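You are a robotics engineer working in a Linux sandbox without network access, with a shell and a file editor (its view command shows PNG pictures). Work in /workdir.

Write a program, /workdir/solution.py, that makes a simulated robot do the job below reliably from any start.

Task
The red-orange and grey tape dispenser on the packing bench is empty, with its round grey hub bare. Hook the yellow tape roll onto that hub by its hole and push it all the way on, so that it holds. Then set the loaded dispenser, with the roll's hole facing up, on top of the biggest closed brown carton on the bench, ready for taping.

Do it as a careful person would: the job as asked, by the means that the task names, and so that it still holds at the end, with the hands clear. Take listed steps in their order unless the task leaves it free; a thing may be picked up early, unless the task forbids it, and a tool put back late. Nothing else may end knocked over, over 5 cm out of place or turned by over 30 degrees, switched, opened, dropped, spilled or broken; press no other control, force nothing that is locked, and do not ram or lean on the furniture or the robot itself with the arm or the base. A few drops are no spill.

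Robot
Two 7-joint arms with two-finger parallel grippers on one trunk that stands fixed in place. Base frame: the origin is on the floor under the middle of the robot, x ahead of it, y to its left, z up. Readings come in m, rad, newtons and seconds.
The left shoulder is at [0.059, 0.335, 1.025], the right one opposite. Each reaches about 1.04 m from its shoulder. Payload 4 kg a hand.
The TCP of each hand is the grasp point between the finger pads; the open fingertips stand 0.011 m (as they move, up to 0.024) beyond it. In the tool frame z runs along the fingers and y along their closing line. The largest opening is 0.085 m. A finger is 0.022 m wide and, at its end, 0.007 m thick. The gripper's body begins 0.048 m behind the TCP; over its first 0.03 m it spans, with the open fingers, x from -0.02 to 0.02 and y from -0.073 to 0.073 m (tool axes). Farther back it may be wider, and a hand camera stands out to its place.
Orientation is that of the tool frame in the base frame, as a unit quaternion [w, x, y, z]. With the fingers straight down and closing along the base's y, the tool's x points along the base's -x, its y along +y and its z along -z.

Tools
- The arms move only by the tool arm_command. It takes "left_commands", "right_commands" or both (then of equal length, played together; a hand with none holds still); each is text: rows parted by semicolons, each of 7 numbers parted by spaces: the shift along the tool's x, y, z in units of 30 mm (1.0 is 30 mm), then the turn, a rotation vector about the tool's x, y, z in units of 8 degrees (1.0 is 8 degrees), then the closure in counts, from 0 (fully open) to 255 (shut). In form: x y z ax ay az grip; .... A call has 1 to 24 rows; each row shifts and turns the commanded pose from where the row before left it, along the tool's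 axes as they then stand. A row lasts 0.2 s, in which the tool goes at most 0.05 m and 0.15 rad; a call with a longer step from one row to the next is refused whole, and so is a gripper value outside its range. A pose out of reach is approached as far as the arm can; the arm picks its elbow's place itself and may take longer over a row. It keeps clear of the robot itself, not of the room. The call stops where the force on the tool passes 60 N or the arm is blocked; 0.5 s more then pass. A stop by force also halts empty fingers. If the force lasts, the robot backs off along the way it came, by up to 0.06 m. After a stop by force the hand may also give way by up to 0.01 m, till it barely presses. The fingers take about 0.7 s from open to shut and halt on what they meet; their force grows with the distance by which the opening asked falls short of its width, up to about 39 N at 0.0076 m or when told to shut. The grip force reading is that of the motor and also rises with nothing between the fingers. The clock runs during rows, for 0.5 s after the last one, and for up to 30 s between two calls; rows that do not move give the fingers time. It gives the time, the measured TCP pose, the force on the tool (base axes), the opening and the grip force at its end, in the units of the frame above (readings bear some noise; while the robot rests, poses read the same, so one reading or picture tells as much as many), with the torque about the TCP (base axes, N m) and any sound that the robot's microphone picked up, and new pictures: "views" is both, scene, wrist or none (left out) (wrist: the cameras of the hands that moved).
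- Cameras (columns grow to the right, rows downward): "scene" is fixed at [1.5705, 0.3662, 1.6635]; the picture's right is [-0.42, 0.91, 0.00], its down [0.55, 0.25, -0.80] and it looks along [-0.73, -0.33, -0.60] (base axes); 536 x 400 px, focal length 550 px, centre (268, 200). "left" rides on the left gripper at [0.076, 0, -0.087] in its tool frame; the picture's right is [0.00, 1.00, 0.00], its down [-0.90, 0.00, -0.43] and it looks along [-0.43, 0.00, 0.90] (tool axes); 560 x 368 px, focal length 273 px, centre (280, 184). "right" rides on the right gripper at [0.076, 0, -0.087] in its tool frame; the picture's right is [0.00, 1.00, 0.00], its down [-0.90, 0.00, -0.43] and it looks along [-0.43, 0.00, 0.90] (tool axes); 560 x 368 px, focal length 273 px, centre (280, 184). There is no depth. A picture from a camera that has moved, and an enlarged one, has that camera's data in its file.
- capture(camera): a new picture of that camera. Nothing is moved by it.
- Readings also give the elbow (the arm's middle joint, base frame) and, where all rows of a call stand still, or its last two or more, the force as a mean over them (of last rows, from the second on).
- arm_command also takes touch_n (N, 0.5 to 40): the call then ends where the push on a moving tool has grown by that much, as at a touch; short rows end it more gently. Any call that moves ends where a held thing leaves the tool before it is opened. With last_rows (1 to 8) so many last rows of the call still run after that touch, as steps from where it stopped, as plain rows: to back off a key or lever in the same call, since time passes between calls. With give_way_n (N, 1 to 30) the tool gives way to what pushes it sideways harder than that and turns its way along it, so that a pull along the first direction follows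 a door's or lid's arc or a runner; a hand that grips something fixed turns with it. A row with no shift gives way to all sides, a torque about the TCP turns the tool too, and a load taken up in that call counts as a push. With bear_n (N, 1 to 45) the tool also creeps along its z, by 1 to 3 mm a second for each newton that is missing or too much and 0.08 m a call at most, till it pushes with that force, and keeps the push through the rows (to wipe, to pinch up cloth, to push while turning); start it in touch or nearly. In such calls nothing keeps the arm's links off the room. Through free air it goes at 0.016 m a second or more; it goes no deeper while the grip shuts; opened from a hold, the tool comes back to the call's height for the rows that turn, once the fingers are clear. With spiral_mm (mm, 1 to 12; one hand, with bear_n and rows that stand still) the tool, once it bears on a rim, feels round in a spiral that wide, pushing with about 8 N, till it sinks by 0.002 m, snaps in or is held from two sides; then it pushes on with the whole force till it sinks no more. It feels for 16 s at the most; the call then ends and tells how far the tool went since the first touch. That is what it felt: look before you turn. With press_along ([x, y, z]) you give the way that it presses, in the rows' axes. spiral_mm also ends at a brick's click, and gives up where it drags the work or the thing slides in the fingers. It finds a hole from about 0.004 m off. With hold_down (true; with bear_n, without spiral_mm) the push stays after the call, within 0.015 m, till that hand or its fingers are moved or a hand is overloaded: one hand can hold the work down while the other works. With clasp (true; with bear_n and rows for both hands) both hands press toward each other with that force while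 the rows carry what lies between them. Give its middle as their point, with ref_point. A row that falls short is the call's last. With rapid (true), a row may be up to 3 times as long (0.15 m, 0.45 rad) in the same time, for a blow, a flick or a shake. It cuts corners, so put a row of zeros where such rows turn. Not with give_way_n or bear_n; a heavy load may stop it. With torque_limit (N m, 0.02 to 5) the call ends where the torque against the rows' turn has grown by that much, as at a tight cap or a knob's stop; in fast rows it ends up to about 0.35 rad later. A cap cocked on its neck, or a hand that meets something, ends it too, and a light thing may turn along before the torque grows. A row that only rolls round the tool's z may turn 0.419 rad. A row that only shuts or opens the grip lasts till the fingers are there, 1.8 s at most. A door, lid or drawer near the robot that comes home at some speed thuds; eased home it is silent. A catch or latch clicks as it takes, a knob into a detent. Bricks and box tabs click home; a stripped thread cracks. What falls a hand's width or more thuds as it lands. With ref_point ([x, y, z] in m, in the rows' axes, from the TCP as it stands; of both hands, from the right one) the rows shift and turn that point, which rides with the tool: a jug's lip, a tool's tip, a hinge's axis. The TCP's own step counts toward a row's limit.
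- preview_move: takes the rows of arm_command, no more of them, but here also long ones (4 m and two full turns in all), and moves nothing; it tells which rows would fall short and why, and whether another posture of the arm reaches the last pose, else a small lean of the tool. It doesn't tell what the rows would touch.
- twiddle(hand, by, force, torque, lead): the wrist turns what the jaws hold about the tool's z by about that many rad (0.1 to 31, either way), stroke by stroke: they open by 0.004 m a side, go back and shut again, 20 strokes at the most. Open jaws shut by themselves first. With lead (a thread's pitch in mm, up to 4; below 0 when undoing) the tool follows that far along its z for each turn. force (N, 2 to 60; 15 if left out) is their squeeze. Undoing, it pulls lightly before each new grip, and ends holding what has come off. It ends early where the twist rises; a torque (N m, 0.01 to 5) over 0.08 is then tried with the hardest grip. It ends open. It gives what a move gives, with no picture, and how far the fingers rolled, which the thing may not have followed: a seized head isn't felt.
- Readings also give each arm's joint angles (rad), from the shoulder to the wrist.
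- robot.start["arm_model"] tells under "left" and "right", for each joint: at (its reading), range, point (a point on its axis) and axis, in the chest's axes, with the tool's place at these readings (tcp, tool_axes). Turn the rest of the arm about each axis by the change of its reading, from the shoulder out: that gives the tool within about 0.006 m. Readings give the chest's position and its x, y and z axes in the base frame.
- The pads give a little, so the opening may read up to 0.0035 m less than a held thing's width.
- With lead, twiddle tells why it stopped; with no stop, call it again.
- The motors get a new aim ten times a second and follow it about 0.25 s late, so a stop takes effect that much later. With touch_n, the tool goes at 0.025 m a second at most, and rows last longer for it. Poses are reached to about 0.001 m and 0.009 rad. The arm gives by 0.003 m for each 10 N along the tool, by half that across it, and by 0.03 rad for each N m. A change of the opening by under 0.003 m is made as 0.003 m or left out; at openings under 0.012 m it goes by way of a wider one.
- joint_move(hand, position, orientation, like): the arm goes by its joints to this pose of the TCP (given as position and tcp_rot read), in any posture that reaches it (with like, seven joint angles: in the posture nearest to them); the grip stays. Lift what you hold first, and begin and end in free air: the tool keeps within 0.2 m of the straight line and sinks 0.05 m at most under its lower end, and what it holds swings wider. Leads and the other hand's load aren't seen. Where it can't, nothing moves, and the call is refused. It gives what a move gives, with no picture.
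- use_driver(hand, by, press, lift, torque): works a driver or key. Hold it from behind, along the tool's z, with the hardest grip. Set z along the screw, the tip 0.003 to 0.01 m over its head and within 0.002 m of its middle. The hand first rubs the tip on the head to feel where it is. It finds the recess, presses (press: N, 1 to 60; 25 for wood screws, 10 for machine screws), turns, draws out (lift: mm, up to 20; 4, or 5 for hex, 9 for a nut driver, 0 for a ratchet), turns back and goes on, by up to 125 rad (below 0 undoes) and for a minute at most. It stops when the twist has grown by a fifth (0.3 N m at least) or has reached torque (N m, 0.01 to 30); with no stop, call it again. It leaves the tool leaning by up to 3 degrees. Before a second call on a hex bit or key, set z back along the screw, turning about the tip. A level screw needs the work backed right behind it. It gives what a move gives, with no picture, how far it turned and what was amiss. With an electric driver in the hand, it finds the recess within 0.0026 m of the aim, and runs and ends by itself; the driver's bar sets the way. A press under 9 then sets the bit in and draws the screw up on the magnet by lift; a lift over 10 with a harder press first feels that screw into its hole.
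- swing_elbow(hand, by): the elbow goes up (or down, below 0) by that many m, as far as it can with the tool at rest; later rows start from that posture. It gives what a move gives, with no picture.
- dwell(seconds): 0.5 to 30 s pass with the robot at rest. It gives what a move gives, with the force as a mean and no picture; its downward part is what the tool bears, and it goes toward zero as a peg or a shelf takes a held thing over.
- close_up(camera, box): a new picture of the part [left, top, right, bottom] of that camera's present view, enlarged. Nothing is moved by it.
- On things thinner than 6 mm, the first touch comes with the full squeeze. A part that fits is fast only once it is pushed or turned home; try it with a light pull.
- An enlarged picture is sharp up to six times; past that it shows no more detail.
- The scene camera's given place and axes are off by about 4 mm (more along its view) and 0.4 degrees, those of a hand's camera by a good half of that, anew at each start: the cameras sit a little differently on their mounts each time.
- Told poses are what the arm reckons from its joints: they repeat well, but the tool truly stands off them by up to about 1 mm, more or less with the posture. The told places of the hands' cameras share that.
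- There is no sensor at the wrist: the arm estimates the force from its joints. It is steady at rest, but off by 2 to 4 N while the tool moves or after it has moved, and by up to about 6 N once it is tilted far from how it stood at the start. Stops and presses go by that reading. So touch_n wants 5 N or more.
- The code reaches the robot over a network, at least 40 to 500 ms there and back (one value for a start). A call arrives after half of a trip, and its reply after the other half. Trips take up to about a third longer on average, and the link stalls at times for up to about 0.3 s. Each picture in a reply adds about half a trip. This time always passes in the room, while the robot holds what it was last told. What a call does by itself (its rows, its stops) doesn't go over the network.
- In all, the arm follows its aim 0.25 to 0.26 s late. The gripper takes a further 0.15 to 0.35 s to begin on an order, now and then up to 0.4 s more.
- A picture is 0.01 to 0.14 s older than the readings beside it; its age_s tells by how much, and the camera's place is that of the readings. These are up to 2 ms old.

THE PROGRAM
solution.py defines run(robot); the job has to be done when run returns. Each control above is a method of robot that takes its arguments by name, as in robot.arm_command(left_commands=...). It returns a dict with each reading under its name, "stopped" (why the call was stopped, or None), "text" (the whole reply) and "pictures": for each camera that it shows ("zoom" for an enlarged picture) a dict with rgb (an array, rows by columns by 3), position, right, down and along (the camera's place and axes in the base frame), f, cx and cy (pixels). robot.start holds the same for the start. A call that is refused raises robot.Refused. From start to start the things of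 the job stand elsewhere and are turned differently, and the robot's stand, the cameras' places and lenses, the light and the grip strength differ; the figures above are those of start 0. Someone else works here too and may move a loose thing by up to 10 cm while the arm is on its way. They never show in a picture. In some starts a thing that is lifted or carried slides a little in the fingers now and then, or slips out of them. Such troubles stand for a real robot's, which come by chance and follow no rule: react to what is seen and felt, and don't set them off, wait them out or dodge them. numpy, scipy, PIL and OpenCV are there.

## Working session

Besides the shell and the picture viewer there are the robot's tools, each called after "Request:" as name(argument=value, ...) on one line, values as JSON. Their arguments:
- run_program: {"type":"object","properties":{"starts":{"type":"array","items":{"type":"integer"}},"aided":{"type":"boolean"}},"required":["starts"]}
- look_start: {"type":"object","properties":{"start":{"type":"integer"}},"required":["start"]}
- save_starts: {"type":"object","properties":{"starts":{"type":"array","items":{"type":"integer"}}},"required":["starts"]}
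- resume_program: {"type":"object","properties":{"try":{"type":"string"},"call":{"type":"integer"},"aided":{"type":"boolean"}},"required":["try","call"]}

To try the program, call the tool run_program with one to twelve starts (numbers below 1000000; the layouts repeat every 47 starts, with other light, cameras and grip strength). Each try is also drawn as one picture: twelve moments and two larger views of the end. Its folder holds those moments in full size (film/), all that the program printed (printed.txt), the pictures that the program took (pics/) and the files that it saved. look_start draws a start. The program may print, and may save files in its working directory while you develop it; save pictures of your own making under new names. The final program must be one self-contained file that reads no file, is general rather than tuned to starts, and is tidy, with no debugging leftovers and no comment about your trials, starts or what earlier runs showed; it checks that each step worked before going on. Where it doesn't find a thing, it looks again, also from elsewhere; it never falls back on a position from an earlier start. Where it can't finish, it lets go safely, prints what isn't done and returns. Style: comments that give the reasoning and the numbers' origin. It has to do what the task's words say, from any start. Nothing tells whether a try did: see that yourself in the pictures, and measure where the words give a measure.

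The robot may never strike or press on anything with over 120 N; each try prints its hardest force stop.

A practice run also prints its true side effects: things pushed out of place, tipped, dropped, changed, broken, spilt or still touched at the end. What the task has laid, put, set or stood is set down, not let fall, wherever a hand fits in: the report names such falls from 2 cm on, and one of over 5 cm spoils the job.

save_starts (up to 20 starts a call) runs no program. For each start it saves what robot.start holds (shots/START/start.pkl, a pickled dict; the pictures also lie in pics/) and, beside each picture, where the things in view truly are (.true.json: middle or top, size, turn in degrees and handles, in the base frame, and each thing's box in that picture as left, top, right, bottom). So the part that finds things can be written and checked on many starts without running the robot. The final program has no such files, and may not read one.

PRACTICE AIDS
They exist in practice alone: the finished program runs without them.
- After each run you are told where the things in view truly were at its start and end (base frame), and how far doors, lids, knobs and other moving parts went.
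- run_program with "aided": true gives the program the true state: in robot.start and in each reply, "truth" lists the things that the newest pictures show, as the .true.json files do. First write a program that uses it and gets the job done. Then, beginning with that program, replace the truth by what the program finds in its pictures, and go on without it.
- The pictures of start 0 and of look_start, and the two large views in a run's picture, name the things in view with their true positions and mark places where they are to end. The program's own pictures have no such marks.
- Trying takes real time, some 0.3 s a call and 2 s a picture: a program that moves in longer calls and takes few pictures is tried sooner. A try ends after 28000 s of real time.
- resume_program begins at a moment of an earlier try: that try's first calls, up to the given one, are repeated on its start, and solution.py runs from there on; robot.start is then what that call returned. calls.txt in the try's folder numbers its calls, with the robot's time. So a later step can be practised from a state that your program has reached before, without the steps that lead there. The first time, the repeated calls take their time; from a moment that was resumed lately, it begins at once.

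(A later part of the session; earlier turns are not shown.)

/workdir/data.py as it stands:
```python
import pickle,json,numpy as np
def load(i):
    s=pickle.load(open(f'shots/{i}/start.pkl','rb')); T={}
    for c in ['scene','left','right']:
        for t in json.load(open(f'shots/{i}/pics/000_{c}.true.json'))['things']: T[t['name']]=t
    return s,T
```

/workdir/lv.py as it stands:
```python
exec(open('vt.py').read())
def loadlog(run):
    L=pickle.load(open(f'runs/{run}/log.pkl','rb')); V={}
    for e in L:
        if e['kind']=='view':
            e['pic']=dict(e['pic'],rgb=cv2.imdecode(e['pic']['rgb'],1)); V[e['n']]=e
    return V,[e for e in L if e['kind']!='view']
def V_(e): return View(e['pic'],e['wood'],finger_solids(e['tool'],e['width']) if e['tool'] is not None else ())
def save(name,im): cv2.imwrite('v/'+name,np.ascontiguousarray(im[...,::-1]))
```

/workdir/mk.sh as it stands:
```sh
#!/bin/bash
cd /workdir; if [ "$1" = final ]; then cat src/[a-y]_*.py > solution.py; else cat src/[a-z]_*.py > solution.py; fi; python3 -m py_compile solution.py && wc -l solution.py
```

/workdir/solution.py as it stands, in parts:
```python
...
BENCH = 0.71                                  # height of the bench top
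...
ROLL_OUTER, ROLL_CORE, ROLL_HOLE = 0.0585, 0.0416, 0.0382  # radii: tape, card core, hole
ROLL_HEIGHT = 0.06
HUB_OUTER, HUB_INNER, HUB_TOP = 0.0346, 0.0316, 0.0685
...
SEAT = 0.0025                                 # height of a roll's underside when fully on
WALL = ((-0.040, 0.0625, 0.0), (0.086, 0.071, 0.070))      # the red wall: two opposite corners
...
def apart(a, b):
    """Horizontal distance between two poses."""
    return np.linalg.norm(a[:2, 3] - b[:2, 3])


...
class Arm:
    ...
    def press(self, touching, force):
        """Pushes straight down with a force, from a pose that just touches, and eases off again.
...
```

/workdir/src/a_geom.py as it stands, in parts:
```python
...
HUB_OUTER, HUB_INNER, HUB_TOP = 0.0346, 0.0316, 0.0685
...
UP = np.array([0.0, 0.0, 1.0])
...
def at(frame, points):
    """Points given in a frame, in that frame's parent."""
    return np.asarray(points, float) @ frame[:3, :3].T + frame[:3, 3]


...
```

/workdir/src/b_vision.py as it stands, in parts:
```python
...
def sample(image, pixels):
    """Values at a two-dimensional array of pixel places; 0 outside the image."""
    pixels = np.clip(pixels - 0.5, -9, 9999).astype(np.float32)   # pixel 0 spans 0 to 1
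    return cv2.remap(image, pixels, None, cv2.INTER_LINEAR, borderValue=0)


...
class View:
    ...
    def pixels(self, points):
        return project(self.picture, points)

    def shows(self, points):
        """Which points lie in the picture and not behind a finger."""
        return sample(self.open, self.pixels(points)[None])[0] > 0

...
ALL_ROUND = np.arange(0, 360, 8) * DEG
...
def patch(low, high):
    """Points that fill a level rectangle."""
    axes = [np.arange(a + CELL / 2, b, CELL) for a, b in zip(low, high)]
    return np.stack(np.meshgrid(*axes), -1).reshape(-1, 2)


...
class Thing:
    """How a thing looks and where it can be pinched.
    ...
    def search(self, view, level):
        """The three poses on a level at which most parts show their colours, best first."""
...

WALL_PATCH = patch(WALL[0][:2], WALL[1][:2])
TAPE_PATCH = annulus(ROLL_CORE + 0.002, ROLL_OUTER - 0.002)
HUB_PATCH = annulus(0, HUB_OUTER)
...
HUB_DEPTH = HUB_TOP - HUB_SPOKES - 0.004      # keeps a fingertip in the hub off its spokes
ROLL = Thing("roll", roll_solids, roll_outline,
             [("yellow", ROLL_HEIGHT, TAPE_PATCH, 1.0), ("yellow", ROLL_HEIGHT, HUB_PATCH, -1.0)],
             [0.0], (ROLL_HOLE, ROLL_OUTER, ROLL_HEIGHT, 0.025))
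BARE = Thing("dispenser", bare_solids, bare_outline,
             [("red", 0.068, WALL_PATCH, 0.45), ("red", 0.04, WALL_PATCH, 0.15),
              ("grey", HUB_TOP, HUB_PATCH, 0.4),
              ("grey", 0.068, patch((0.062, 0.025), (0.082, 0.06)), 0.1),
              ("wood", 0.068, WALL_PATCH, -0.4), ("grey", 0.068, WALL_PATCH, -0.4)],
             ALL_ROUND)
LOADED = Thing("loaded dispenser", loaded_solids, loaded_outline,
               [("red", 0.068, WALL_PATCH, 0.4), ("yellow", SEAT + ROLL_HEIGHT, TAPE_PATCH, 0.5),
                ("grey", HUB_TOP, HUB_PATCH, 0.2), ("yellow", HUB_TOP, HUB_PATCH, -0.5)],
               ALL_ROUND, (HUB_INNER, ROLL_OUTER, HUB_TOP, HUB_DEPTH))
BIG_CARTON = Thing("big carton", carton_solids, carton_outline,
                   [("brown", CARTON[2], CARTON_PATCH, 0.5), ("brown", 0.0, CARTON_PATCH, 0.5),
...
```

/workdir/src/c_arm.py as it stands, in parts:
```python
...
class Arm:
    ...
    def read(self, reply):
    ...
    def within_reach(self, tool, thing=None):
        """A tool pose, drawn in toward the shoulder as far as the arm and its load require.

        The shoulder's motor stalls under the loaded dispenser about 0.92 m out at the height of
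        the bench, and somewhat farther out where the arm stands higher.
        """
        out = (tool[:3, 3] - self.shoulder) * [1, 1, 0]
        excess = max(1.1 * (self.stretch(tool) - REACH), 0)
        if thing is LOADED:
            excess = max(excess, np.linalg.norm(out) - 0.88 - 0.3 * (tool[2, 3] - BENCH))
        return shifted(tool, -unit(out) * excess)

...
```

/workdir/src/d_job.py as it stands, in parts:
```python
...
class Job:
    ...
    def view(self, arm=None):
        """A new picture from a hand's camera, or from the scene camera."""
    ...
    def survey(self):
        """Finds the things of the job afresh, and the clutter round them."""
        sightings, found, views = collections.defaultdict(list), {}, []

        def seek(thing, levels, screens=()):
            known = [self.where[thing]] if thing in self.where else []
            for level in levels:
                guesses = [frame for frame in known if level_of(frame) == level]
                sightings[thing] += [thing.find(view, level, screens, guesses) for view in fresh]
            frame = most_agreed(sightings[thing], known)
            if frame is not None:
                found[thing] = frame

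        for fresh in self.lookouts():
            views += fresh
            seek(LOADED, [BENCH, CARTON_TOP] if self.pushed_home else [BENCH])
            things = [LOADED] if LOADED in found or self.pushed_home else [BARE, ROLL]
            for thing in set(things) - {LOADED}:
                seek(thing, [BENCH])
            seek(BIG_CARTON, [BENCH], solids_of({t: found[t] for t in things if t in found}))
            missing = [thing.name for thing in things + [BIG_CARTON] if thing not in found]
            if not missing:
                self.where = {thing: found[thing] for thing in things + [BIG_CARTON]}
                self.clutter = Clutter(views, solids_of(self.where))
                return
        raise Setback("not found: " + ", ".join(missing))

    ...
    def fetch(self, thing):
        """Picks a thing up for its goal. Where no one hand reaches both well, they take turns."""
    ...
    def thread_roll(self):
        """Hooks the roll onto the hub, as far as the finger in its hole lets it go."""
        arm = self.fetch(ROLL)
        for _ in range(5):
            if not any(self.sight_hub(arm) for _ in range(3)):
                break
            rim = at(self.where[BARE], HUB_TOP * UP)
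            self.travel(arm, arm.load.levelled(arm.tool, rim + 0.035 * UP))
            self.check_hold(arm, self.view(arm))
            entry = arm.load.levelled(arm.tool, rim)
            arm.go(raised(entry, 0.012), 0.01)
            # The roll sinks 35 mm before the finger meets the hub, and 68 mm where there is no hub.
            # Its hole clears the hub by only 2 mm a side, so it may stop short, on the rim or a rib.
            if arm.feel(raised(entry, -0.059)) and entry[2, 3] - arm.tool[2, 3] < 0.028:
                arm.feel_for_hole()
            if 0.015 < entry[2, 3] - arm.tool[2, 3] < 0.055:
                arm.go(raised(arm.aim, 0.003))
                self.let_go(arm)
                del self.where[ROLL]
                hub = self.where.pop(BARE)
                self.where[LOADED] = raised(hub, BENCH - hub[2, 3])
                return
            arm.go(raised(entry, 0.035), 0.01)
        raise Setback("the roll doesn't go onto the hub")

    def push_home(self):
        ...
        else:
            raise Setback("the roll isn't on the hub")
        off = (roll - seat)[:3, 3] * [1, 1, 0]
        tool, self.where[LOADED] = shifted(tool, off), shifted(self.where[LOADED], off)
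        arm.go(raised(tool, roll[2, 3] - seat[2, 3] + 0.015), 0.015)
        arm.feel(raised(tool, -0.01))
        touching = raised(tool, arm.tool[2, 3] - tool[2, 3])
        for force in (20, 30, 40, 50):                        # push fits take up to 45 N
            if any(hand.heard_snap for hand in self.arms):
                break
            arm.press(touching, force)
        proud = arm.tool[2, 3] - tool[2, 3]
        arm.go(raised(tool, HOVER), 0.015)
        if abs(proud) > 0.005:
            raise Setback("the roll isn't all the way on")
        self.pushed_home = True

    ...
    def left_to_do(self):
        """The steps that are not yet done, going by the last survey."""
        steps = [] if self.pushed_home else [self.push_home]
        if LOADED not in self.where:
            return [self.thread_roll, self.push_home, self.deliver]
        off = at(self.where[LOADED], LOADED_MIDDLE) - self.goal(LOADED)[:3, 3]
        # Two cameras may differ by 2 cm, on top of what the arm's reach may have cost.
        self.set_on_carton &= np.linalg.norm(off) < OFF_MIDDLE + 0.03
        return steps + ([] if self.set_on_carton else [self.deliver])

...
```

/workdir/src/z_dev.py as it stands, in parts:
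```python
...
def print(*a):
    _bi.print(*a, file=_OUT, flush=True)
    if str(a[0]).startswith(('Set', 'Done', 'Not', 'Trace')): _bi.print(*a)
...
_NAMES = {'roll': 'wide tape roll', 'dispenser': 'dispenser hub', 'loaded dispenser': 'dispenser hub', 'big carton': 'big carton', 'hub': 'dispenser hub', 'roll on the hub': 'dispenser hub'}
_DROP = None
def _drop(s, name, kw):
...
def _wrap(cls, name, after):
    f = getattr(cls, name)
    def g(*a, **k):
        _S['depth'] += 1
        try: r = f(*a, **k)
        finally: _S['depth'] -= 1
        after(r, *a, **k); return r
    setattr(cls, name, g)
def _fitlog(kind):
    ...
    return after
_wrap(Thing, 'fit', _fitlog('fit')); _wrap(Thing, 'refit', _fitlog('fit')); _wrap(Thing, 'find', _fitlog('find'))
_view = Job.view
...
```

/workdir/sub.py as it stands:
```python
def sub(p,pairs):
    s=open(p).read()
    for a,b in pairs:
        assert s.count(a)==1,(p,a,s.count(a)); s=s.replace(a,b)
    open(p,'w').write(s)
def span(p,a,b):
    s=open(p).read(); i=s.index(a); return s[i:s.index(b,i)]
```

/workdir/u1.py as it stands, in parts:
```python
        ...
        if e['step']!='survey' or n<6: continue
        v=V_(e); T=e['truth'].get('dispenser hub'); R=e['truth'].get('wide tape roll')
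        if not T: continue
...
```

```bash
cd /workdir; cat > u2.py <<'EOF'
import re,glob
for d in sorted(glob.glob('runs/02[35]_*')+glob.glob('runs/030_*')):
    t=open(d+'/log.txt').read()
    if '== push_home' not in t: continue
    p=t.split('== push_home')[1].split('\n== ')[0]
    m=re.search(r'fit \[\d+\] roll q[\d.]+ \[\s*(\S+)\s+(\S+)\s+([\d.]+)',p)
    tr=re.search(r'roll=\[(.*?)\]',p)
    z=[(float(x[1].split(',')[2]),x[0]) for x in re.findall(r"touch_n': ([\d.]+)\} p\[(.*?)\]",p)]
    print(d[5:],m and m[3],tr and tr[1].split(',')[2],z)
EOF
python3 u2.py
```

```text
023_start52 0.7046  0.742 [(0.7886, '7.0')]
023_start53 0.7092  0.745 [(0.7887, '7.0'), (0.789, '20'), (0.7887, '30'), (0.7875, '40')]
023_start54 0.7169  0.745 [(0.7889, '7.0'), (0.7888, '20'), (0.7889, '30'), (0.7878, '40')]
023_start55 0.7176  0.745 [(0.7887, '7.0'), (0.7888, '20'), (0.7886, '30'), (0.7877, '40')]
023_start56 0.7157  0.745 [(0.789, '7.0'), (0.7894, '20'), (0.7891, '30'), (0.7893, '40'), (0.788, '40')]
023_start57 0.7043  0.742 [(0.7877, '7.0')]
023_start58 0.7109  0.742 [(0.788, '7.0')]
023_start59 0.7125  0.742 [(0.7871, '7.0')]
023_start60 0.7137  0.742 [(0.7853, '7.0')]
023_start61 0.7122  0.742 [(0.7884, '7.0')]
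023_start62 0.7087  0.742 [(0.7886, '7.0')]
023_start88 0.7093  0.742 [(0.7887, '7.0')]
025_start63 0.7123  0.742 [(0.7871, '7.0')]
025_start64 0.7118  0.742 [(0.7875, '7.0')]
025_start65 0.712  0.742 [(0.7883, '7.0')]
025_start66 0.7127  0.742 [(0.7888, '7.0')]
025_start67 0.7125  0.742 [(0.7878, '7.0')]
025_start68 0.7115  0.742 [(0.7875, '7.0')]
025_start69 0.7149  0.745 [(0.79, '7.0'), (0.79, '20'), (0.7902, '30'), (0.7889, '40')]
025_start70 0.7033  0.742 [(0.7887, '7.0')]
025_start71 0.7093  0.742 [(0.7877, '7.0')]
025_start72 0.711  0.745 [(0.7891, '7.0'), (0.7893, '20'), (0.7892, '30'), (0.7883, '40')]
025_start73 0.7121  0.742 [(0.789, '7.0')]
025_start74 0.7153  0.745 [(0.7893, '7.0'), (0.789, '20'), (0.7894, '30'), (0.7894, '40'), (0.7882, '40')]
030_start72 0.7107  0.745 [(0.7892, '7.0'), (0.7893, '20'), (0.7893, '30'), (0.7892, '40'), (0.7882, '40')]
030_start75 0.7143  0.745 [(0.7903, '7.0'), (0.7902, '20'), (0.7895, '30')]
030_start76 0.7103  0.74 [(0.7845, '7.0'), (0.7848, '20'), (0.7849, '30'), (0.7848, '40'), (0.7848, '40')]
030_start78 0.7069  0.742 [(0.7887, '7.0')]
030_start79 0.7123  0.742 [(0.7887, '7.0')]
```

```bash
cd /workdir; cat vt.py | head -20; cat > u3.py <<'EOF'
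exec(open('lv.py').read())
import sys,glob
def grey(v,f):
    P=at(f,np.c_[HUB_PATCH,np.full(len(HUB_PATCH),HUB_TOP)])
    return sample(v.maps['grey'],v.pixels(P)[None]).mean()
good=[];bad=[]
for d in sorted(glob.glob('runs/02[35]_*')+glob.glob('runs/030_*')):
    V,F=loadlog(d[5:])
    for f in F:
        if f['thing']=='loaded dispenser' and f['q']>0.45:
            e=V[f['n']]; T=e['truth'].get('dispenser hub'); R=e['truth'].get('wide tape roll')
            if not T or not R: continue
            real=np.linalg.norm(np.subtract(T['centre'],R['centre']))<0.01
            err=np.linalg.norm(at(f['frame'],UP*0.033)-T['centre'])
            g=round(float(grey(V_(e),f['frame'])),2)
            (good if real and err<0.03 else bad).append((g,d[5:],f['n'],e['cam'],round(f['q'],2),real))
print(len(good),sorted(good)[:8]); print(len(bad),sorted(b for b in bad if not b[-1])[-8:]); print(len([b for b in bad if b[-1]]))
EOF
python3 u3.py
```

```text
import pickle,time,sys,json,glob,os
exec(''.join(open(f).read() for f in sorted(glob.glob('src/[a-y]_*.py'))))
from data import load
def qmat(q): return Rotation.from_quat([q[1],q[2],q[3],q[0]]).as_matrix()
def mkview(o,cam,wood):
    hid=[]
    if cam!='scene': hid=finger_solids(pose(o[cam+'_position'],qmat(o[cam+'_tcp_rot'])),o[cam+'_width'])
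    return View(o['pictures'][cam],wood,hid)
def draw(im,view,frame,thing,k=1,col=None,others=()):
    f=thing.edges(view,frame,others,4.0)
    if f is None: return
    for p,o in zip(view.pixels(at(frame,f[1])),f[3]):
        cv2.circle(im,(int(p[0]*k),int(p[1]*k)),1,col or ((0,255,0) if abs(o)<1.5 else (255,0,255)),-1)
def wrap(a,m=360): return (a+m/2)%m-m/2
72 [(0.09, '025_start69', 63, 'left', np.float64(0.47), np.True_), (0.38, '030_start79', 59, 'right', np.float64(0.99), np.True_), (0.42, '023_start55', 45, 'right', np.float64(0.7), np.True_), (0.42, '025_start73', 43, 'right', np.float64(0.99), np.True_), (0.42, '025_start74', 48, 'right', np.float64(1.0), np.True_), (0.43, '023_start56', 40, 'right', np.float64(0.97), np.True_), (0.45, '023_start62', 38, 'right', np.float64(0.94), np.True_), (0.45, '030_start75', 60, 'right', np.float64(0.98), np.True_)]
23 [(0.01, '030_start76', 46, 'right', np.float64(0.93), np.False_), (0.01, '030_start76', 62, 'right', np.float64(0.88), np.False_), (0.01, '030_start76', 78, 'right', np.float64(0.92), np.False_), (0.01, '030_start76', 95, 'right', np.float64(0.97), np.False_), (0.01, '030_start76', 111, 'right', np.float64(0.91), np.False_), (0.01, '030_start76', 127, 'left', np.float64(0.65), np.False_)]
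17
```

```bash
cd /workdir; cat > ed1.py <<'EOF'
from sub import *
sub('src/b_vision.py',[
('''WALL_PATCH = patch(WALL[0][:2], WALL[1][:2])
''','''class LoadedDispenser(Thing):
    def fit(self, view, frame, *arguments, **options):
        """A roll that lies beside something red has much the same outline, but no hub in its hole.

        With the hub there, 40 % or more of the hole is grey; without it, next to none.
        """
        frame, support = super().fit(view, frame, *arguments, **options)
        hole = at(frame, np.c_[HUB_PATCH, np.full(len(HUB_PATCH), HUB_TOP)])
        grey = sample(view.maps["grey"], view.pixels(hole)[None]).sum()
        return frame, support if grey > 0.2 * view.shows(hole).sum() else 0.0


WALL_PATCH = patch(WALL[0][:2], WALL[1][:2])
'''),
(span('src/b_vision.py','LOADED = Thing("loaded dispenser"','BIG_CARTON = Thing'),
'''LOADED = LoadedDispenser("loaded dispenser", loaded_solids, loaded_outline,
                         [("red", 0.068, WALL_PATCH, 0.4),
                          ("yellow", SEAT + ROLL_HEIGHT, TAPE_PATCH, 0.5),
                          ("grey", HUB_TOP, HUB_PATCH, 0.2), ("yellow", HUB_TOP, HUB_PATCH, -0.5)],
                         ALL_ROUND, (HUB_INNER, ROLL_OUTER, HUB_TOP, HUB_DEPTH))
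'''),
])
sub('src/d_job.py',[
('''            things = [LOADED] if LOADED in found or self.pushed_home else [BARE, ROLL]
            for thing in set(things) - {LOADED}:
                seek(thing, [BENCH])
''','''            things = [LOADED] if LOADED in found else [BARE, ROLL]
            for thing in set(things) - {LOADED}:
                seek(thing, [BENCH])
            if BARE in found and ROLL in found and apart(found[BARE], found[ROLL]) < ROLL_OUTER:
                things = [LOADED]             # side by side they would be farther apart
'''),
('''        steps = [] if self.pushed_home else [self.push_home]
        if LOADED not in self.where:
            return [self.thread_roll, self.push_home, self.deliver]
''','''        if LOADED not in self.where:
            self.pushed_home = self.set_on_carton = False
            return [self.thread_roll, self.push_home, self.deliver]
        steps = [] if self.pushed_home else [self.push_home]
'''),
('''        arm = self.fetch(ROLL)
        for _ in range(5):
''','''        arm = self.fetch(ROLL)
        for hand in self.arms:
            hand.heard_snap = False
        for _ in range(5):
'''),
('''            if any(hand.heard_snap for hand in self.arms):
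                break
            arm.press(touching, force)
''','''            arm.press(touching, force)
            if any(hand.heard_snap for hand in self.arms):
                break
'''),
])
sub('src/z_dev.py',[("_wrap(Thing, 'fit', _fitlog('fit'));","_wrap(Thing, 'fit', _fitlog('fit')); _wrap(LoadedDispenser, 'fit', _fitlog('fit'));")])
EOF
python3 ed1.py; ./mk.sh; sed -i "s/^_DROP = None/_DROP = 'loaded dispenser'/" solution.py
```

```text
1317 solution.py
```

Request:
run_program(starts=[81,82,83,84,85,86], aided=true)

```text
start 81: the program ran to its end; ended at 160 s after 82 calls; force stops 0; side effects: none; picture: runs/032_start81/film.png
truly, at the start (base frame, m): dispenser hub middle [0.913, 0.035, 0.743], turned to -0.0 degrees (shut 0.0, open 360.0); tape dispenser middle [0.921, 0.055, 0.749], turned 10.0 degrees; big carton middle [0.978, -0.242, 0.775], turned 97.0 degrees; wide tape roll middle [0.77, 0.28, 0.74], turned -90.0 degrees
truly, at the end (base frame, m): dispenser hub middle [0.965, -0.255, 0.873], turned to 5.0 degrees (shut 0.0, open 360.0); tape dispenser middle [0.979, -0.239, 0.879], turned -8.0 degrees; big carton middle [0.979, -0.243, 0.775], turned 97.0 degrees
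truly, parts that move: dispenser hub turns from 0 (shut) to 360 (open) degrees: -0 at the start, -7.4 to 5 on the way, 5 at the end; packing carton right flap turns from -90 (shut) to 60 (open) degrees: 5 at the start, 5 to 5 on the way, 5 at the end; packing carton front flap turns from -90 (shut) to 60 (open) degrees: 6 at the start, 6 to 6 on the way, 6 at the end; packing carton back flap turns from -90 (shut) to 60 (open) degrees: 4 at the start, 4 to 4 on the way, 4 at the end; packing carton left flap turns from -90 (shut) to 60 (open) degrees: 7 at the start, 7 to 7 on the way, 7 at the end; sheet end turns from -120 (shut) to 120 (open) degrees: 0 at the start, 0 to 0 on the way, 0 at the end; sheet end turns from -120 (shut) to 120 (open) degrees: 0 at the start, 0 to 0 on the way, 0 at the end; sheet end turns from -120 (shut) to 120 (open) degrees: -0 at the start, -0 to -0 on the way, -0 at the end
Setback (dev drop) at [0.9433, -0.2023, 0.9354]
Setback: the loaded dispenser slipped out of the fingers
Done: the loaded dispenser stands on the big carton.

start 82: the program ran to its end; ended at 768 s after 253 calls; force stops 0; side effects: dispenser tipped; dispenser on the floor; dispenser roll on the floor; dispenser was dropped, not set down; dispenser roll was dropped, not set down; picture: runs/032_start82/film.png
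truly, at the start (base frame, m): dispenser hub middle [0.592, 0.119, 0.743], turned to -0.0 degrees (shut 0.0, open 360.0); tape dispenser middle [0.613, 0.12, 0.749], turned -55.0 degrees; big carton middle [0.786, -0.153, 0.775], turned 5.0 degrees
truly, at the end (base frame, m): big carton middle [0.786, -0.154, 0.775], turned 5.0 degrees; packing carton front flap middle [0.92, 0.515, 0.87], turned to 6.0 degrees (shut -90.0, open 60.0)
truly, parts that move: dispenser hub turns from 0 (shut) to 360 (open) degrees: -0 at the start, -276.1 to -0 on the way, -276.1 at the end; packing carton front flap turns from -90 (shut) to 60 (open) degrees: 6 at the start, 6 to 6 on the way, 6 at the end; packing carton right flap turns from -90 (shut) to 60 (open) degrees: 5 at the start, 5 to 5 on the way, 5 at the end; packing carton back flap turns from -90 (shut) to 60 (open) degrees: 4 at the start, 4 to 4 on the way, 4 at the end; packing carton left flap turns from -90 (shut) to 60 (open) degrees: 7 at the start, 7 to 7 on the way, 7 at the end
Setback (dev drop) at [0.6687, 0.012, 0.936]
Setback: the loaded dispenser slipped out of the fingers
Setback: not found: dispenser, roll
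Setback: not found: dispenser, roll
Setback: not found: dispenser, roll
Setback: not found: dispenser, roll
Setback: not found: dispenser, roll
Setback: not found: dispenser, roll
Setback: not found: dispenser, roll
Not done, or not seen to be done: hook the roll onto the hub, push it all the way on, set the dispenser on the big carton

start 83: the program ran to its end; ended at 194 s after 87 calls; force stops 0; side effects: none; picture: runs/032_start83/film.png
truly, at the start (base frame, m): dispenser hub middle [0.673, 0.01, 0.743], turned to -0.0 degrees (shut 0.0, open 360.0); tape dispenser middle [0.674, -0.011, 0.749], turned -145.0 degrees; big carton middle [0.735, -0.268, 0.775], turned 45.0 degrees
truly, at the end (base frame, m): dispenser hub middle [0.747, -0.255, 0.873], turned to -13.7 degrees (shut 0.0, open 360.0); tape dispenser middle [0.74, -0.276, 0.879], turned -166.0 degrees; big carton middle [0.735, -0.268, 0.775], turned 45.0 degrees; wide tape roll middle [0.747, -0.255, 0.873], turned -145.0 degrees; packing carton front flap middle [0.92, 0.465, 0.87], turned to 6.0 degrees (shut -90.0, open 60.0)
truly, parts that move: dispenser hub turns from 0 (shut) to 360 (open) degrees: -0 at the start, -13.7 to -0 on the way, -13.7 at the end; packing carton front flap turns from -90 (shut) to 60 (open) degrees: 6 at the start, 6 to 6 on the way, 6 at the end; packing carton right flap turns from -90 (shut) to 60 (open) degrees: 5 at the start, 5 to 5 on the way, 5 at the end; packing carton left flap turns from -90 (shut) to 60 (open) degrees: 7 at the start, 7 to 7 on the way, 7 at the end; packing carton back flap turns from -90 (shut) to 60 (open) degrees: 4 at the start, 4 to 4 on the way, 4 at the end; parcel scale tare button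 slides from 0 (shut) to 2 (open) mm: -0 at the start, -0 to -0 on the way, -0 at the end
Setback (dev drop) at [0.737, -0.2143, 0.9344]
Setback: the loaded dispenser slipped out of the fingers
Done: the loaded dispenser stands on the big carton.

start 84: the program ran to its end; ended at 229 s after 92 calls; force stops 0; side effects: none; picture: runs/032_start84/film.png
truly, at the start (base frame, m): dispenser hub middle [0.725, -0.001, 0.743], turned to -0.0 degrees (shut 0.0, open 360.0); tape dispenser middle [0.704, 0.002, 0.749], turned 113.0 degrees; big carton middle [0.968, -0.109, 0.775], turned -6.0 degrees; wide tape roll middle [0.72, 0.33, 0.74], turned -90.0 degrees
truly, at the end (base frame, m): dispenser hub middle [0.983, -0.129, 0.873], turned to 4.4 degrees (shut 0.0, open 360.0); tape dispenser middle [0.968, -0.114, 0.879], turned 77.0 degrees; big carton middle [0.968, -0.109, 0.775], turned -6.0 degrees; packing carton front flap middle [0.92, 0.515, 0.87], turned to 6.0 degrees (shut -90.0, open 60.0)
truly, parts that move: dispenser hub turns from 0 (shut) to 360 (open) degrees: -0 at the start, -3 to 4.8 on the way, 4.4 at the end; packing carton front flap turns from -90 (shut) to 60 (open) degrees: 6 at the start, 6 to 6 on the way, 6 at the end; packing carton right flap turns from -90 (shut) to 60 (open) degrees: 5 at the start, 5 to 5 on the way, 5 at the end; packing carton left flap turns from -90 (shut) to 60 (open) degrees: 7 at the start, 7 to 7 on the way, 7 at the end; packing carton back flap turns from -90 (shut) to 60 (open) degrees: 4 at the start, 4 to 4 on the way, 4 at the end; sheet end turns from -120 (shut) to 120 (open) degrees: 0 at the start, 0 to 0 on the way, 0 at the end; sheet end turns from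 -120 (shut) to 120 (open) degrees: 0 at the start, 0 to 0 on the way, 0 at the end; sheet end turns from -120 (shut) to 120 (open) degrees: -0 at the start, -0 to -0 on the way, -0 at the end
Setback (dev drop) at [0.9737, -0.1662, 0.9324]
Setback: the loaded dispenser slipped out of the fingers
Setback: no hand has the room or the reach to carry the loaded dispenser
Setback: no hand has the room or the reach to carry the loaded dispenser
Setback: no hand has the room or the reach to carry the loaded dispenser
Setback: no hand has the room or the reach to carry the loaded dispenser
Setback: no hand has the room or the reach to carry the loaded dispenser
Setback: no hand has the room or the reach to carry the loaded dispenser
Not done, or not seen to be done: set the dispenser on the big carton

start 85: the program ran to its end; ended at 166 s after 81 calls; force stops 0; side effects: dispenser was dropped, not set down; dispenser roll was dropped, not set down; picture: runs/032_start85/film.png
truly, at the start (base frame, m): dispenser hub middle [0.722, 0.041, 0.743], turned to -0.0 degrees (shut 0.0, open 360.0); tape dispenser middle [0.725, 0.02, 0.749], turned -140.0 degrees; big carton middle [0.999, -0.196, 0.775], turned -54.0 degrees
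truly, at the end (base frame, m): dispenser hub middle [0.997, -0.182, 0.873], turned to 28.1 degrees (shut 0.0, open 360.0); tape dispenser middle [1.014, -0.196, 0.879], turned -96.0 degrees; big carton middle [0.999, -0.196, 0.775], turned -54.0 degrees
truly, parts that move: dispenser hub turns from 0 (shut) to 360 (open) degrees: -0 at the start, -1.9 to 33.7 on the way, 28.1 at the end; packing carton front flap turns from -90 (shut) to 60 (open) degrees: 6 at the start, 6 to 6 on the way, 6 at the end; packing carton right flap turns from -90 (shut) to 60 (open) degrees: 5 at the start, 5 to 5 on the way, 5 at the end; packing carton left flap turns from -90 (shut) to 60 (open) degrees: 7 at the start, 7 to 7 on the way, 7 at the end; packing carton back flap turns from -90 (shut) to 60 (open) degrees: 4 at the start, 4 to 4 on the way, 4 at the end; parcel scale tare button slides from 0 (shut) to 2 (open) mm: -0 at the start, -0 to -0 on the way, -0 at the end; sheet end turns from -120 (shut) to 120 (open) degrees: 0 at the start, 0 to 0 on the way, 0 at the end; sheet end turns from -120 (shut) to 120 (open) degrees: 0 at the start, 0 to 0 on the way, 0 at the end
Setback (dev drop) at [0.8091, -0.0107, 0.9352]
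Setback: the loaded dispenser slipped out of the fingers
Done: the loaded dispenser stands on the big carton.

start 86: the program ran to its end; ended at 162 s after 81 calls; force stops 0; side effects: none; picture: runs/032_start86/film.png
truly, at the start (base frame, m): dispenser hub middle [0.736, 0.128, 0.743], turned to -0.0 degrees (shut 0.0, open 360.0); tape dispenser middle [0.719, 0.115, 0.749], turned 159.0 degrees; big carton middle [0.723, -0.187, 0.775], turned 63.0 degrees; wide tape roll middle [0.72, 0.28, 0.74], turned -90.0 degrees
truly, at the end (base frame, m): dispenser hub middle [0.714, -0.191, 0.873], turned to 99.7 degrees (shut 0.0, open 360.0); tape dispenser middle [0.73, -0.176, 0.879], turned -13.0 degrees; big carton middle [0.722, -0.189, 0.775], turned 64.0 degrees; wide tape roll middle [0.714, -0.191, 0.873], turned -176.0 degrees; packing carton front flap middle [0.92, 0.465, 0.87], turned to 6.0 degrees (shut -90.0, open 60.0)
truly, parts that move: dispenser hub turns from 0 (shut) to 360 (open) degrees: -0 at the start, -1 to 100.9 on the way, 99.7 at the end; packing carton front flap turns from -90 (shut) to 60 (open) degrees: 6 at the start, 6 to 6 on the way, 6 at the end; packing carton right flap turns from -90 (shut) to 60 (open) degrees: 5 at the start, 5 to 5 on the way, 5 at the end; packing carton left flap turns from -90 (shut) to 60 (open) degrees: 7 at the start, 7 to 7 on the way, 7 at the end; packing carton back flap turns from -90 (shut) to 60 (open) degrees: 4 at the start, 4 to 4 on the way, 4 at the end; parcel scale tare button slides from 0 (shut) to 2 (open) mm: -0 at the start, -0 to -0 on the way, -0 at the end
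Setback (dev drop) at [0.7172, -0.0288, 0.9394]
Setback: the loaded dispenser slipped out of the fingers
Done: the loaded dispenser stands on the big carton.
```

```bash
cd /workdir; ./mk.sh
```

```text
1317 solution.py
```

Request:
run_program(starts=[140,141,142,143,144,145,146,147,148,149,150,151], aided=true)

```text
start 140: the program ran to its end; ended at 137 s after 68 calls; force stops 0; side effects: none; picture: runs/033_start140/film.png
truly, at the start (base frame, m): dispenser hub middle [0.738, 0.053, 0.743], turned to -0.0 degrees (shut 0.0, open 360.0); tape dispenser middle [0.735, 0.032, 0.749], turned -154.0 degrees; big carton middle [0.77, -0.203, 0.775], turned -161.0 degrees; wide tape roll middle [0.72, 0.28, 0.74], turned -90.0 degrees
truly, at the end (base frame, m): dispenser hub middle [0.781, -0.191, 0.873], turned to -1.1 degrees (shut 0.0, open 360.0); tape dispenser middle [0.773, -0.211, 0.879], turned -170.0 degrees; big carton middle [0.77, -0.203, 0.775], turned -161.0 degrees; wide tape roll middle [0.781, -0.191, 0.873], turned -123.0 degrees; packing carton front flap middle [0.92, 0.465, 0.87], turned to 6.0 degrees (shut -90.0, open 60.0)
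truly, parts that move: dispenser hub turns from 0 (shut) to 360 (open) degrees: -0 at the start, -1.1 to 1.8 on the way, -1.1 at the end; packing carton front flap turns from -90 (shut) to 60 (open) degrees: 6 at the start, 6 to 6 on the way, 6 at the end; packing carton right flap turns from -90 (shut) to 60 (open) degrees: 5 at the start, 5 to 5 on the way, 5 at the end; packing carton left flap turns from -90 (shut) to 60 (open) degrees: 7 at the start, 7 to 7 on the way, 7 at the end; packing carton back flap turns from -90 (shut) to 60 (open) degrees: 4 at the start, 4 to 4 on the way, 4 at the end; parcel scale tare button slides from 0 (shut) to 2 (open) mm: -0 at the start, -0 to -0 on the way, -0 at the end
Done: the loaded dispenser stands on the big carton.

start 141: the program ran to its end; ended at 136 s after 62 calls; force stops 0; side effects: none; picture: runs/033_start141/film.png
truly, at the start (base frame, m): dispenser hub middle [0.86, 0.073, 0.743], turned to -0.0 degrees (shut 0.0, open 360.0); tape dispenser middle [0.852, 0.053, 0.749], turned -169.0 degrees; big carton middle [0.838, -0.158, 0.775], turned -161.0 degrees; wide tape roll middle [0.72, 0.23, 0.74], turned -90.0 degrees
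truly, at the end (base frame, m): dispenser hub middle [0.849, -0.15, 0.873], turned to -2.8 degrees (shut 0.0, open 360.0); tape dispenser middle [0.834, -0.165, 0.879], turned 168.0 degrees; big carton middle [0.838, -0.158, 0.775], turned -161.0 degrees; wide tape roll middle [0.849, -0.15, 0.873], turned -124.0 degrees; packing carton front flap middle [0.92, 0.415, 0.87], turned to 6.0 degrees (shut -90.0, open 60.0)
truly, parts that move: dispenser hub turns from 0 (shut) to 360 (open) degrees: -0 at the start, -5.7 to -0 on the way, -2.8 at the end; packing carton front flap turns from -90 (shut) to 60 (open) degrees: 6 at the start, 6 to 6 on the way, 6 at the end; packing carton right flap turns from -90 (shut) to 60 (open) degrees: 5 at the start, 5 to 5 on the way, 5 at the end; packing carton left flap turns from -90 (shut) to 60 (open) degrees: 7 at the start, 7 to 7 on the way, 7 at the end; packing carton back flap turns from -90 (shut) to 60 (open) degrees: 4 at the start, 4 to 4 on the way, 4 at the end; parcel scale tare button slides from 0 (shut) to 2 (open) mm: -0 at the start, -0 to -0 on the way, -0 at the end
Done: the loaded dispenser stands on the big carton.

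start 142: the program ran to its end; ended at 124 s after 64 calls; force stops 0; side effects: none; picture: runs/033_start142/film.png
truly, at the start (base frame, m): dispenser hub middle [0.922, -0.001, 0.743], turned to -0.0 degrees (shut 0.0, open 360.0); tape dispenser middle [0.929, 0.019, 0.749], turned 14.0 degrees; big carton middle [0.68, -0.18, 0.775], turned 8.0 degrees
truly, at the end (base frame, m): dispenser hub middle [0.67, -0.194, 0.873], turned to 6.2 degrees (shut 0.0, open 360.0); tape dispenser middle [0.676, -0.174, 0.879], turned 16.0 degrees; big carton middle [0.68, -0.18, 0.775], turned 8.0 degrees; wide tape roll middle [0.67, -0.194, 0.873], turned -105.0 degrees; packing carton front flap middle [0.92, 0.465, 0.87], turned to 6.0 degrees (shut -90.0, open 60.0)
truly, parts that move: dispenser hub turns from 0 (shut) to 360 (open) degrees: -0 at the start, -3.9 to 6.2 on the way, 6.2 at the end; packing carton front flap turns from -90 (shut) to 60 (open) degrees: 6 at the start, 6 to 6 on the way, 6 at the end; packing carton right flap turns from -90 (shut) to 60 (open) degrees: 5 at the start, 5 to 5 on the way, 5 at the end; packing carton back flap turns from -90 (shut) to 60 (open) degrees: 4 at the start, 4 to 4 on the way, 4 at the end; packing carton left flap turns from -90 (shut) to 60 (open) degrees: 7 at the start, 7 to 7 on the way, 7 at the end; sheet end turns from -120 (shut) to 120 (open) degrees: 0 at the start, 0 to 0 on the way, 0 at the end
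Done: the loaded dispenser stands on the big carton.

start 143: the program ran to its end; ended at 128 s after 61 calls; force stops 0; side effects: none; picture: runs/033_start143/film.png
truly, at the start (base frame, m): dispenser hub middle [0.643, 0.074, 0.743], turned to -0.0 degrees (shut 0.0, open 360.0); tape dispenser middle [0.648, 0.053, 0.749], turned -134.0 degrees; big carton middle [0.832, -0.19, 0.775], turned -116.0 degrees
truly, at the end (base frame, m): dispenser hub middle [0.841, -0.178, 0.873], turned to -6.6 degrees (shut 0.0, open 360.0); tape dispenser middle [0.843, -0.199, 0.879], turned -142.0 degrees; big carton middle [0.832, -0.19, 0.775], turned -116.0 degrees; packing carton front flap middle [0.87, 0.465, 0.87], turned to 6.0 degrees (shut -90.0, open 60.0); wide tape roll middle [0.841, -0.178, 0.873], turned -121.0 degrees; packing carton right flap middle [0.93, 0.38, 0.866], turned to 5.0 degrees (shut -90.0, open 60.0)
truly, parts that move: dispenser hub turns from 0 (shut) to 360 (open) degrees: -0 at the start, -6.6 to 3.6 on the way, -6.6 at the end; packing carton front flap turns from -90 (shut) to 60 (open) degrees: 6 at the start, 6 to 6 on the way, 6 at the end; packing carton right flap turns from -90 (shut) to 60 (open) degrees: 5 at the start, 5 to 5 on the way, 5 at the end; packing carton left flap turns from -90 (shut) to 60 (open) degrees: 7 at the start, 7 to 7 on the way, 7 at the end; packing carton back flap turns from -90 (shut) to 60 (open) degrees: 4 at the start, 4 to 4 on the way, 4 at the end; parcel scale tare button slides from 0 (shut) to 2 (open) mm: -0 at the start, -0 to -0 on the way, -0 at the end; sheet end turns from -120 (shut) to 120 (open) degrees: 0 at the start, 0 to 0 on the way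, 0 at the end
Done: the loaded dispenser stands on the big carton.

start 144: the program ran to its end; ended at 130 s after 64 calls; force stops 0; side effects: none; picture: runs/033_start144/film.png
truly, at the start (base frame, m): dispenser hub middle [0.808, -0.019, 0.743], turned to -0.0 degrees (shut 0.0, open 360.0); tape dispenser middle [0.827, -0.029, 0.749], turned -84.0 degrees; big carton middle [0.74, -0.286, 0.775], turned 47.0 degrees; wide tape roll middle [0.72, 0.23, 0.74], turned -90.0 degrees
truly, at the end (base frame, m): dispenser hub middle [0.736, -0.275, 0.873], turned to -3.4 degrees (shut 0.0, open 360.0); tape dispenser middle [0.753, -0.288, 0.879], turned -94.0 degrees; big carton middle [0.74, -0.286, 0.775], turned 47.0 degrees; wide tape roll middle [0.736, -0.275, 0.873], turned -125.0 degrees; packing carton front flap middle [0.92, 0.415, 0.87], turned to 6.0 degrees (shut -90.0, open 60.0)
truly, parts that move: dispenser hub turns from 0 (shut) to 360 (open) degrees: -0 at the start, -3.4 to 1 on the way, -3.4 at the end; packing carton front flap turns from -90 (shut) to 60 (open) degrees: 6 at the start, 6 to 6 on the way, 6 at the end; packing carton right flap turns from -90 (shut) to 60 (open) degrees: 5 at the start, 5 to 5 on the way, 5 at the end; packing carton back flap turns from -90 (shut) to 60 (open) degrees: 4 at the start, 4 to 4 on the way, 4 at the end; packing carton left flap turns from -90 (shut) to 60 (open) degrees: 7 at the start, 7 to 7 on the way, 7 at the end
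Done: the loaded dispenser stands on the big carton.

start 145: the program ran to its end; ended at 114 s after 60 calls; force stops 0; side effects: none; picture: runs/033_start145/film.png
truly, at the start (base frame, m): dispenser hub middle [0.924, 0.094, 0.743], turned to -0.0 degrees (shut 0.0, open 360.0); tape dispenser middle [0.94, 0.08, 0.749], turned -99.0 degrees; big carton middle [0.643, -0.197, 0.775], turned -89.0 degrees; wide tape roll middle [0.72, 0.28, 0.74], turned -90.0 degrees
truly, at the end (base frame, m): dispenser hub middle [0.648, -0.182, 0.873], turned to -5.3 degrees (shut 0.0, open 360.0); tape dispenser middle [0.653, -0.203, 0.879], turned -134.0 degrees; big carton middle [0.643, -0.197, 0.775], turned -89.0 degrees; wide tape roll middle [0.648, -0.182, 0.873], turned -134.0 degrees; packing carton front flap middle [0.92, 0.465, 0.87], turned to 6.0 degrees (shut -90.0, open 60.0)
truly, parts that move: dispenser hub turns from 0 (shut) to 360 (open) degrees: -0 at the start, -6.1 to 3.7 on the way, -5.3 at the end; packing carton front flap turns from -90 (shut) to 60 (open) degrees: 6 at the start, 6 to 6 on the way, 6 at the end; packing carton right flap turns from -90 (shut) to 60 (open) degrees: 5 at the start, 5 to 5 on the way, 5 at the end; packing carton left flap turns from -90 (shut) to 60 (open) degrees: 7 at the start, 7 to 7 on the way, 7 at the end; packing carton back flap turns from -90 (shut) to 60 (open) degrees: 4 at the start, 4 to 4 on the way, 4 at the end; parcel scale tare button slides from 0 (shut) to 2 (open) mm: -0 at the start, -0 to -0 on the way, -0 at the end; sheet end turns from -120 (shut) to 120 (open) degrees: 0 at the start, 0 to 0 on the way, 0 at the end
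Done: the loaded dispenser stands on the big carton.

start 146: the program ran to its end; ended at 112 s after 61 calls; force stops 0; side effects: none; picture: runs/033_start146/film.png
truly, at the start (base frame, m): dispenser hub middle [0.845, 0.062, 0.743], turned to -0.0 degrees (shut 0.0, open 360.0); tape dispenser middle [0.865, 0.07, 0.749], turned -35.0 degrees; big carton middle [0.828, -0.273, 0.775], turned -79.0 degrees; wide tape roll middle [0.67, 0.28, 0.74], turned -90.0 degrees
truly, at the end (base frame, m): dispenser hub middle [0.813, -0.271, 0.873], turned to 5.6 degrees (shut 0.0, open 360.0); tape dispenser middle [0.835, -0.27, 0.879], turned -53.0 degrees; big carton middle [0.828, -0.273, 0.775], turned -79.0 degrees; wide tape roll middle [0.813, -0.271, 0.873], turned -125.0 degrees; packing carton front flap middle [0.87, 0.465, 0.87], turned to 6.0 degrees (shut -90.0, open 60.0); packing carton right flap middle [0.93, 0.38, 0.866], turned to 5.0 degrees (shut -90.0, open 60.0)
truly, parts that move: dispenser hub turns from 0 (shut) to 360 (open) degrees: -0 at the start, -1 to 5.6 on the way, 5.6 at the end; packing carton front flap turns from -90 (shut) to 60 (open) degrees: 6 at the start, 6 to 6 on the way, 6 at the end; packing carton right flap turns from -90 (shut) to 60 (open) degrees: 5 at the start, 5 to 5 on the way, 5 at the end; packing carton back flap turns from -90 (shut) to 60 (open) degrees: 4 at the start, 4 to 4 on the way, 4 at the end; packing carton left flap turns from -90 (shut) to 60 (open) degrees: 7 at the start, 7 to 7 on the way, 7 at the end; sheet end turns from -120 (shut) to 120 (open) degrees: 0 at the start, 0 to 0 on the way, 0 at the end; sheet end turns from -120 (shut) to 120 (open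) degrees: 0 at the start, 0 to 0 on the way, 0 at the end; sheet end turns from -120 (shut) to 120 (open) degrees: 0 at the start, 0 to 0 on the way, 0 at the end
Done: the loaded dispenser stands on the big carton.

start 147: the program ran to its end; ended at 128 s after 62 calls; force stops 0; side effects: none; picture: runs/033_start147/film.png
truly, at the start (base frame, m): dispenser hub middle [0.615, -0.061, 0.743], turned to -0.0 degrees (shut 0.0, open 360.0); tape dispenser middle [0.61, -0.04, 0.749], turned 45.0 degrees; big carton middle [0.828, -0.276, 0.775], turned -97.0 degrees; wide tape roll middle [0.67, 0.23, 0.74], turned -90.0 degrees
truly, at the end (base frame, m): dispenser hub middle [0.822, -0.29, 0.873], turned to 8.5 degrees (shut 0.0, open 360.0); tape dispenser middle [0.829, -0.27, 0.879], turned 13.0 degrees; big carton middle [0.828, -0.276, 0.775], turned -97.0 degrees; wide tape roll middle [0.822, -0.29, 0.873], turned -140.0 degrees; packing carton front flap middle [0.87, 0.415, 0.87], turned to 6.0 degrees (shut -90.0, open 60.0); packing carton right flap middle [0.93, 0.33, 0.866], turned to 5.0 degrees (shut -90.0, open 60.0); packing carton left flap middle [0.93, 0.5, 0.866], turned to 7.0 degrees (shut -90.0, open 60.0)
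truly, parts that move: dispenser hub turns from 0 (shut) to 360 (open) degrees: -0 at the start, -0 to 8.5 on the way, 8.5 at the end; packing carton front flap turns from -90 (shut) to 60 (open) degrees: 6 at the start, 6 to 6 on the way, 6 at the end; packing carton right flap turns from -90 (shut) to 60 (open) degrees: 5 at the start, 5 to 5 on the way, 5 at the end; packing carton left flap turns from -90 (shut) to 60 (open) degrees: 7 at the start, 7 to 7 on the way, 7 at the end; packing carton back flap turns from -90 (shut) to 60 (open) degrees: 4 at the start, 4 to 4 on the way, 4 at the end; sheet end turns from -120 (shut) to 120 (open) degrees: 0 at the start, 0 to 0 on the way, 0 at the end
Done: the loaded dispenser stands on the big carton.

start 148: the program ran to its end; ended at 122 s after 65 calls; force stops 0; side effects: none; picture: runs/033_start148/film.png
truly, at the start (base frame, m): dispenser hub middle [0.641, 0.07, 0.743], turned to -0.0 degrees (shut 0.0, open 360.0); tape dispenser middle [0.62, 0.071, 0.749], turned 119.0 degrees; big carton middle [0.921, -0.134, 0.775], turned -92.0 degrees; wide tape roll middle [0.67, 0.28, 0.74], turned -90.0 degrees
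truly, at the end (base frame, m): dispenser hub middle [0.931, -0.144, 0.873], turned to -6.8 degrees (shut 0.0, open 360.0); tape dispenser middle [0.913, -0.133, 0.879], turned 90.0 degrees; big carton middle [0.921, -0.134, 0.775], turned -92.0 degrees; packing carton front flap middle [0.87, 0.465, 0.87], turned to 6.0 degrees (shut -90.0, open 60.0); packing carton right flap middle [0.93, 0.38, 0.866], turned to 5.0 degrees (shut -90.0, open 60.0)
truly, parts that move: dispenser hub turns from 0 (shut) to 360 (open) degrees: -0 at the start, -6.8 to -0 on the way, -6.8 at the end; packing carton front flap turns from -90 (shut) to 60 (open) degrees: 6 at the start, 6 to 6 on the way, 6 at the end; packing carton right flap turns from -90 (shut) to 60 (open) degrees: 5 at the start, 5 to 5 on the way, 5 at the end; packing carton left flap turns from -90 (shut) to 60 (open) degrees: 7 at the start, 7 to 7 on the way, 7 at the end; packing carton back flap turns from -90 (shut) to 60 (open) degrees: 4 at the start, 4 to 4 on the way, 4 at the end; parcel scale tare button slides from 0 (shut) to 2 (open) mm: -0 at the start, -0 to -0 on the way, -0 at the end; sheet end turns from -120 (shut) to 120 (open) degrees: 0 at the start, 0 to 0 on the way, 0 at the end; sheet end turns from -120 (shut) to 120 (open) degrees: 0 at the start, 0 to 0 on the way, 0 at the end
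Done: the loaded dispenser stands on the big carton.

start 149: the program ran to its end; ended at 130 s after 62 calls; force stops 0; side effects: none; picture: runs/033_start149/film.png
truly, at the start (base frame, m): dispenser hub middle [0.626, 0.189, 0.743], turned to -0.0 degrees (shut 0.0, open 360.0); tape dispenser middle [0.63, 0.168, 0.749], turned -137.0 degrees; big carton middle [0.958, -0.171, 0.775], turned 62.0 degrees
truly, at the end (base frame, m): dispenser hub middle [0.968, -0.159, 0.873], turned to -17.1 degrees (shut 0.0, open 360.0); tape dispenser middle [0.967, -0.18, 0.879], turned -150.0 degrees; big carton middle [0.958, -0.171, 0.775], turned 62.0 degrees; packing carton front flap middle [0.92, 0.515, 0.87], turned to 6.0 degrees (shut -90.0, open 60.0)
truly, parts that move: dispenser hub turns from 0 (shut) to 360 (open) degrees: -0 at the start, -17.1 to -0 on the way, -17.1 at the end; packing carton front flap turns from -90 (shut) to 60 (open) degrees: 6 at the start, 6 to 6 on the way, 6 at the end; packing carton right flap turns from -90 (shut) to 60 (open) degrees: 5 at the start, 5 to 5 on the way, 5 at the end; packing carton left flap turns from -90 (shut) to 60 (open) degrees: 7 at the start, 7 to 7 on the way, 7 at the end; packing carton back flap turns from -90 (shut) to 60 (open) degrees: 4 at the start, 4 to 4 on the way, 4 at the end; sheet end turns from -120 (shut) to 120 (open) degrees: 0 at the start, 0 to 0 on the way, 0 at the end; sheet end turns from -120 (shut) to 120 (open) degrees: 0 at the start, 0 to 0 on the way, 0 at the end; sheet end turns from -120 (shut) to 120 (open) degrees: 0 at the start, 0 to 0 on the way, 0 at the end
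Done: the loaded dispenser stands on the big carton.

start 150: the program ran to its end; ended at 150 s after 64 calls; force stops 0; side effects: none; picture: runs/033_start150/film.png
truly, at the start (base frame, m): dispenser hub middle [0.591, -0.134, 0.743], turned to -0.0 degrees (shut 0.0, open 360.0); tape dispenser middle [0.612, -0.14, 0.749], turned -72.0 degrees; big carton middle [0.96, -0.183, 0.775], turned -78.0 degrees; wide tape roll middle [0.72, 0.28, 0.74], turned -90.0 degrees
truly, at the end (base frame, m): dispenser hub middle [0.948, -0.174, 0.873], turned to -8.7 degrees (shut 0.0, open 360.0); tape dispenser middle [0.968, -0.181, 0.879], turned -78.0 degrees; big carton middle [0.96, -0.183, 0.775], turned -78.0 degrees; packing carton front flap middle [0.92, 0.465, 0.87], turned to 6.0 degrees (shut -90.0, open 60.0)
truly, parts that move: dispenser hub turns from 0 (shut) to 360 (open) degrees: -0 at the start, -9 to -0 on the way, -8.7 at the end; packing carton front flap turns from -90 (shut) to 60 (open) degrees: 6 at the start, 6 to 6 on the way, 6 at the end; packing carton right flap turns from -90 (shut) to 60 (open) degrees: 5 at the start, 5 to 5 on the way, 5 at the end; packing carton back flap turns from -90 (shut) to 60 (open) degrees: 4 at the start, 4 to 4 on the way, 4 at the end; packing carton left flap turns from -90 (shut) to 60 (open) degrees: 7 at the start, 7 to 7 on the way, 7 at the end; sheet end turns from -120 (shut) to 120 (open) degrees: 0 at the start, 0 to 0 on the way, 0 at the end; sheet end turns from -120 (shut) to 120 (open) degrees: -0 at the start, -0 to -0 on the way, -0 at the end; sheet end turns from -120 (shut) to 120 (open) degrees: 0 at the start, 0 to 0 on the way, 0 at the end
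Done: the loaded dispenser stands on the big carton.

start 151: the program ran to its end; ended at 120 s after 64 calls; force stops 0; side effects: none; picture: runs/033_start151/film.png
truly, at the start (base frame, m): dispenser hub middle [0.6, -0.008, 0.743], turned to -0.0 degrees (shut 0.0, open 360.0); tape dispenser middle [0.621, -0.009, 0.749], turned -60.0 degrees; big carton middle [0.695, -0.243, 0.775], turned -15.0 degrees
truly, at the end (base frame, m): dispenser hub middle [0.686, -0.236, 0.873], turned to -8.6 degrees (shut 0.0, open 360.0); tape dispenser middle [0.707, -0.243, 0.879], turned -77.0 degrees; big carton middle [0.695, -0.243, 0.775], turned -15.0 degrees; wide tape roll middle [0.686, -0.236, 0.873], turned -147.0 degrees; packing carton front flap middle [0.87, 0.465, 0.87], turned to 6.0 degrees (shut -90.0, open 60.0); packing carton right flap middle [0.93, 0.38, 0.866], turned to 5.0 degrees (shut -90.0, open 60.0)
truly, parts that move: dispenser hub turns from 0 (shut) to 360 (open) degrees: -0 at the start, -9.1 to 0.4 on the way, -8.6 at the end; packing carton front flap turns from -90 (shut) to 60 (open) degrees: 6 at the start, 6 to 6 on the way, 6 at the end; packing carton right flap turns from -90 (shut) to 60 (open) degrees: 5 at the start, 5 to 5 on the way, 5 at the end; packing carton back flap turns from -90 (shut) to 60 (open) degrees: 4 at the start, 4 to 4 on the way, 4 at the end; packing carton left flap turns from -90 (shut) to 60 (open) degrees: 7 at the start, 7 to 7 on the way, 7 at the end
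Done: the loaded dispenser stands on the big carton.
```

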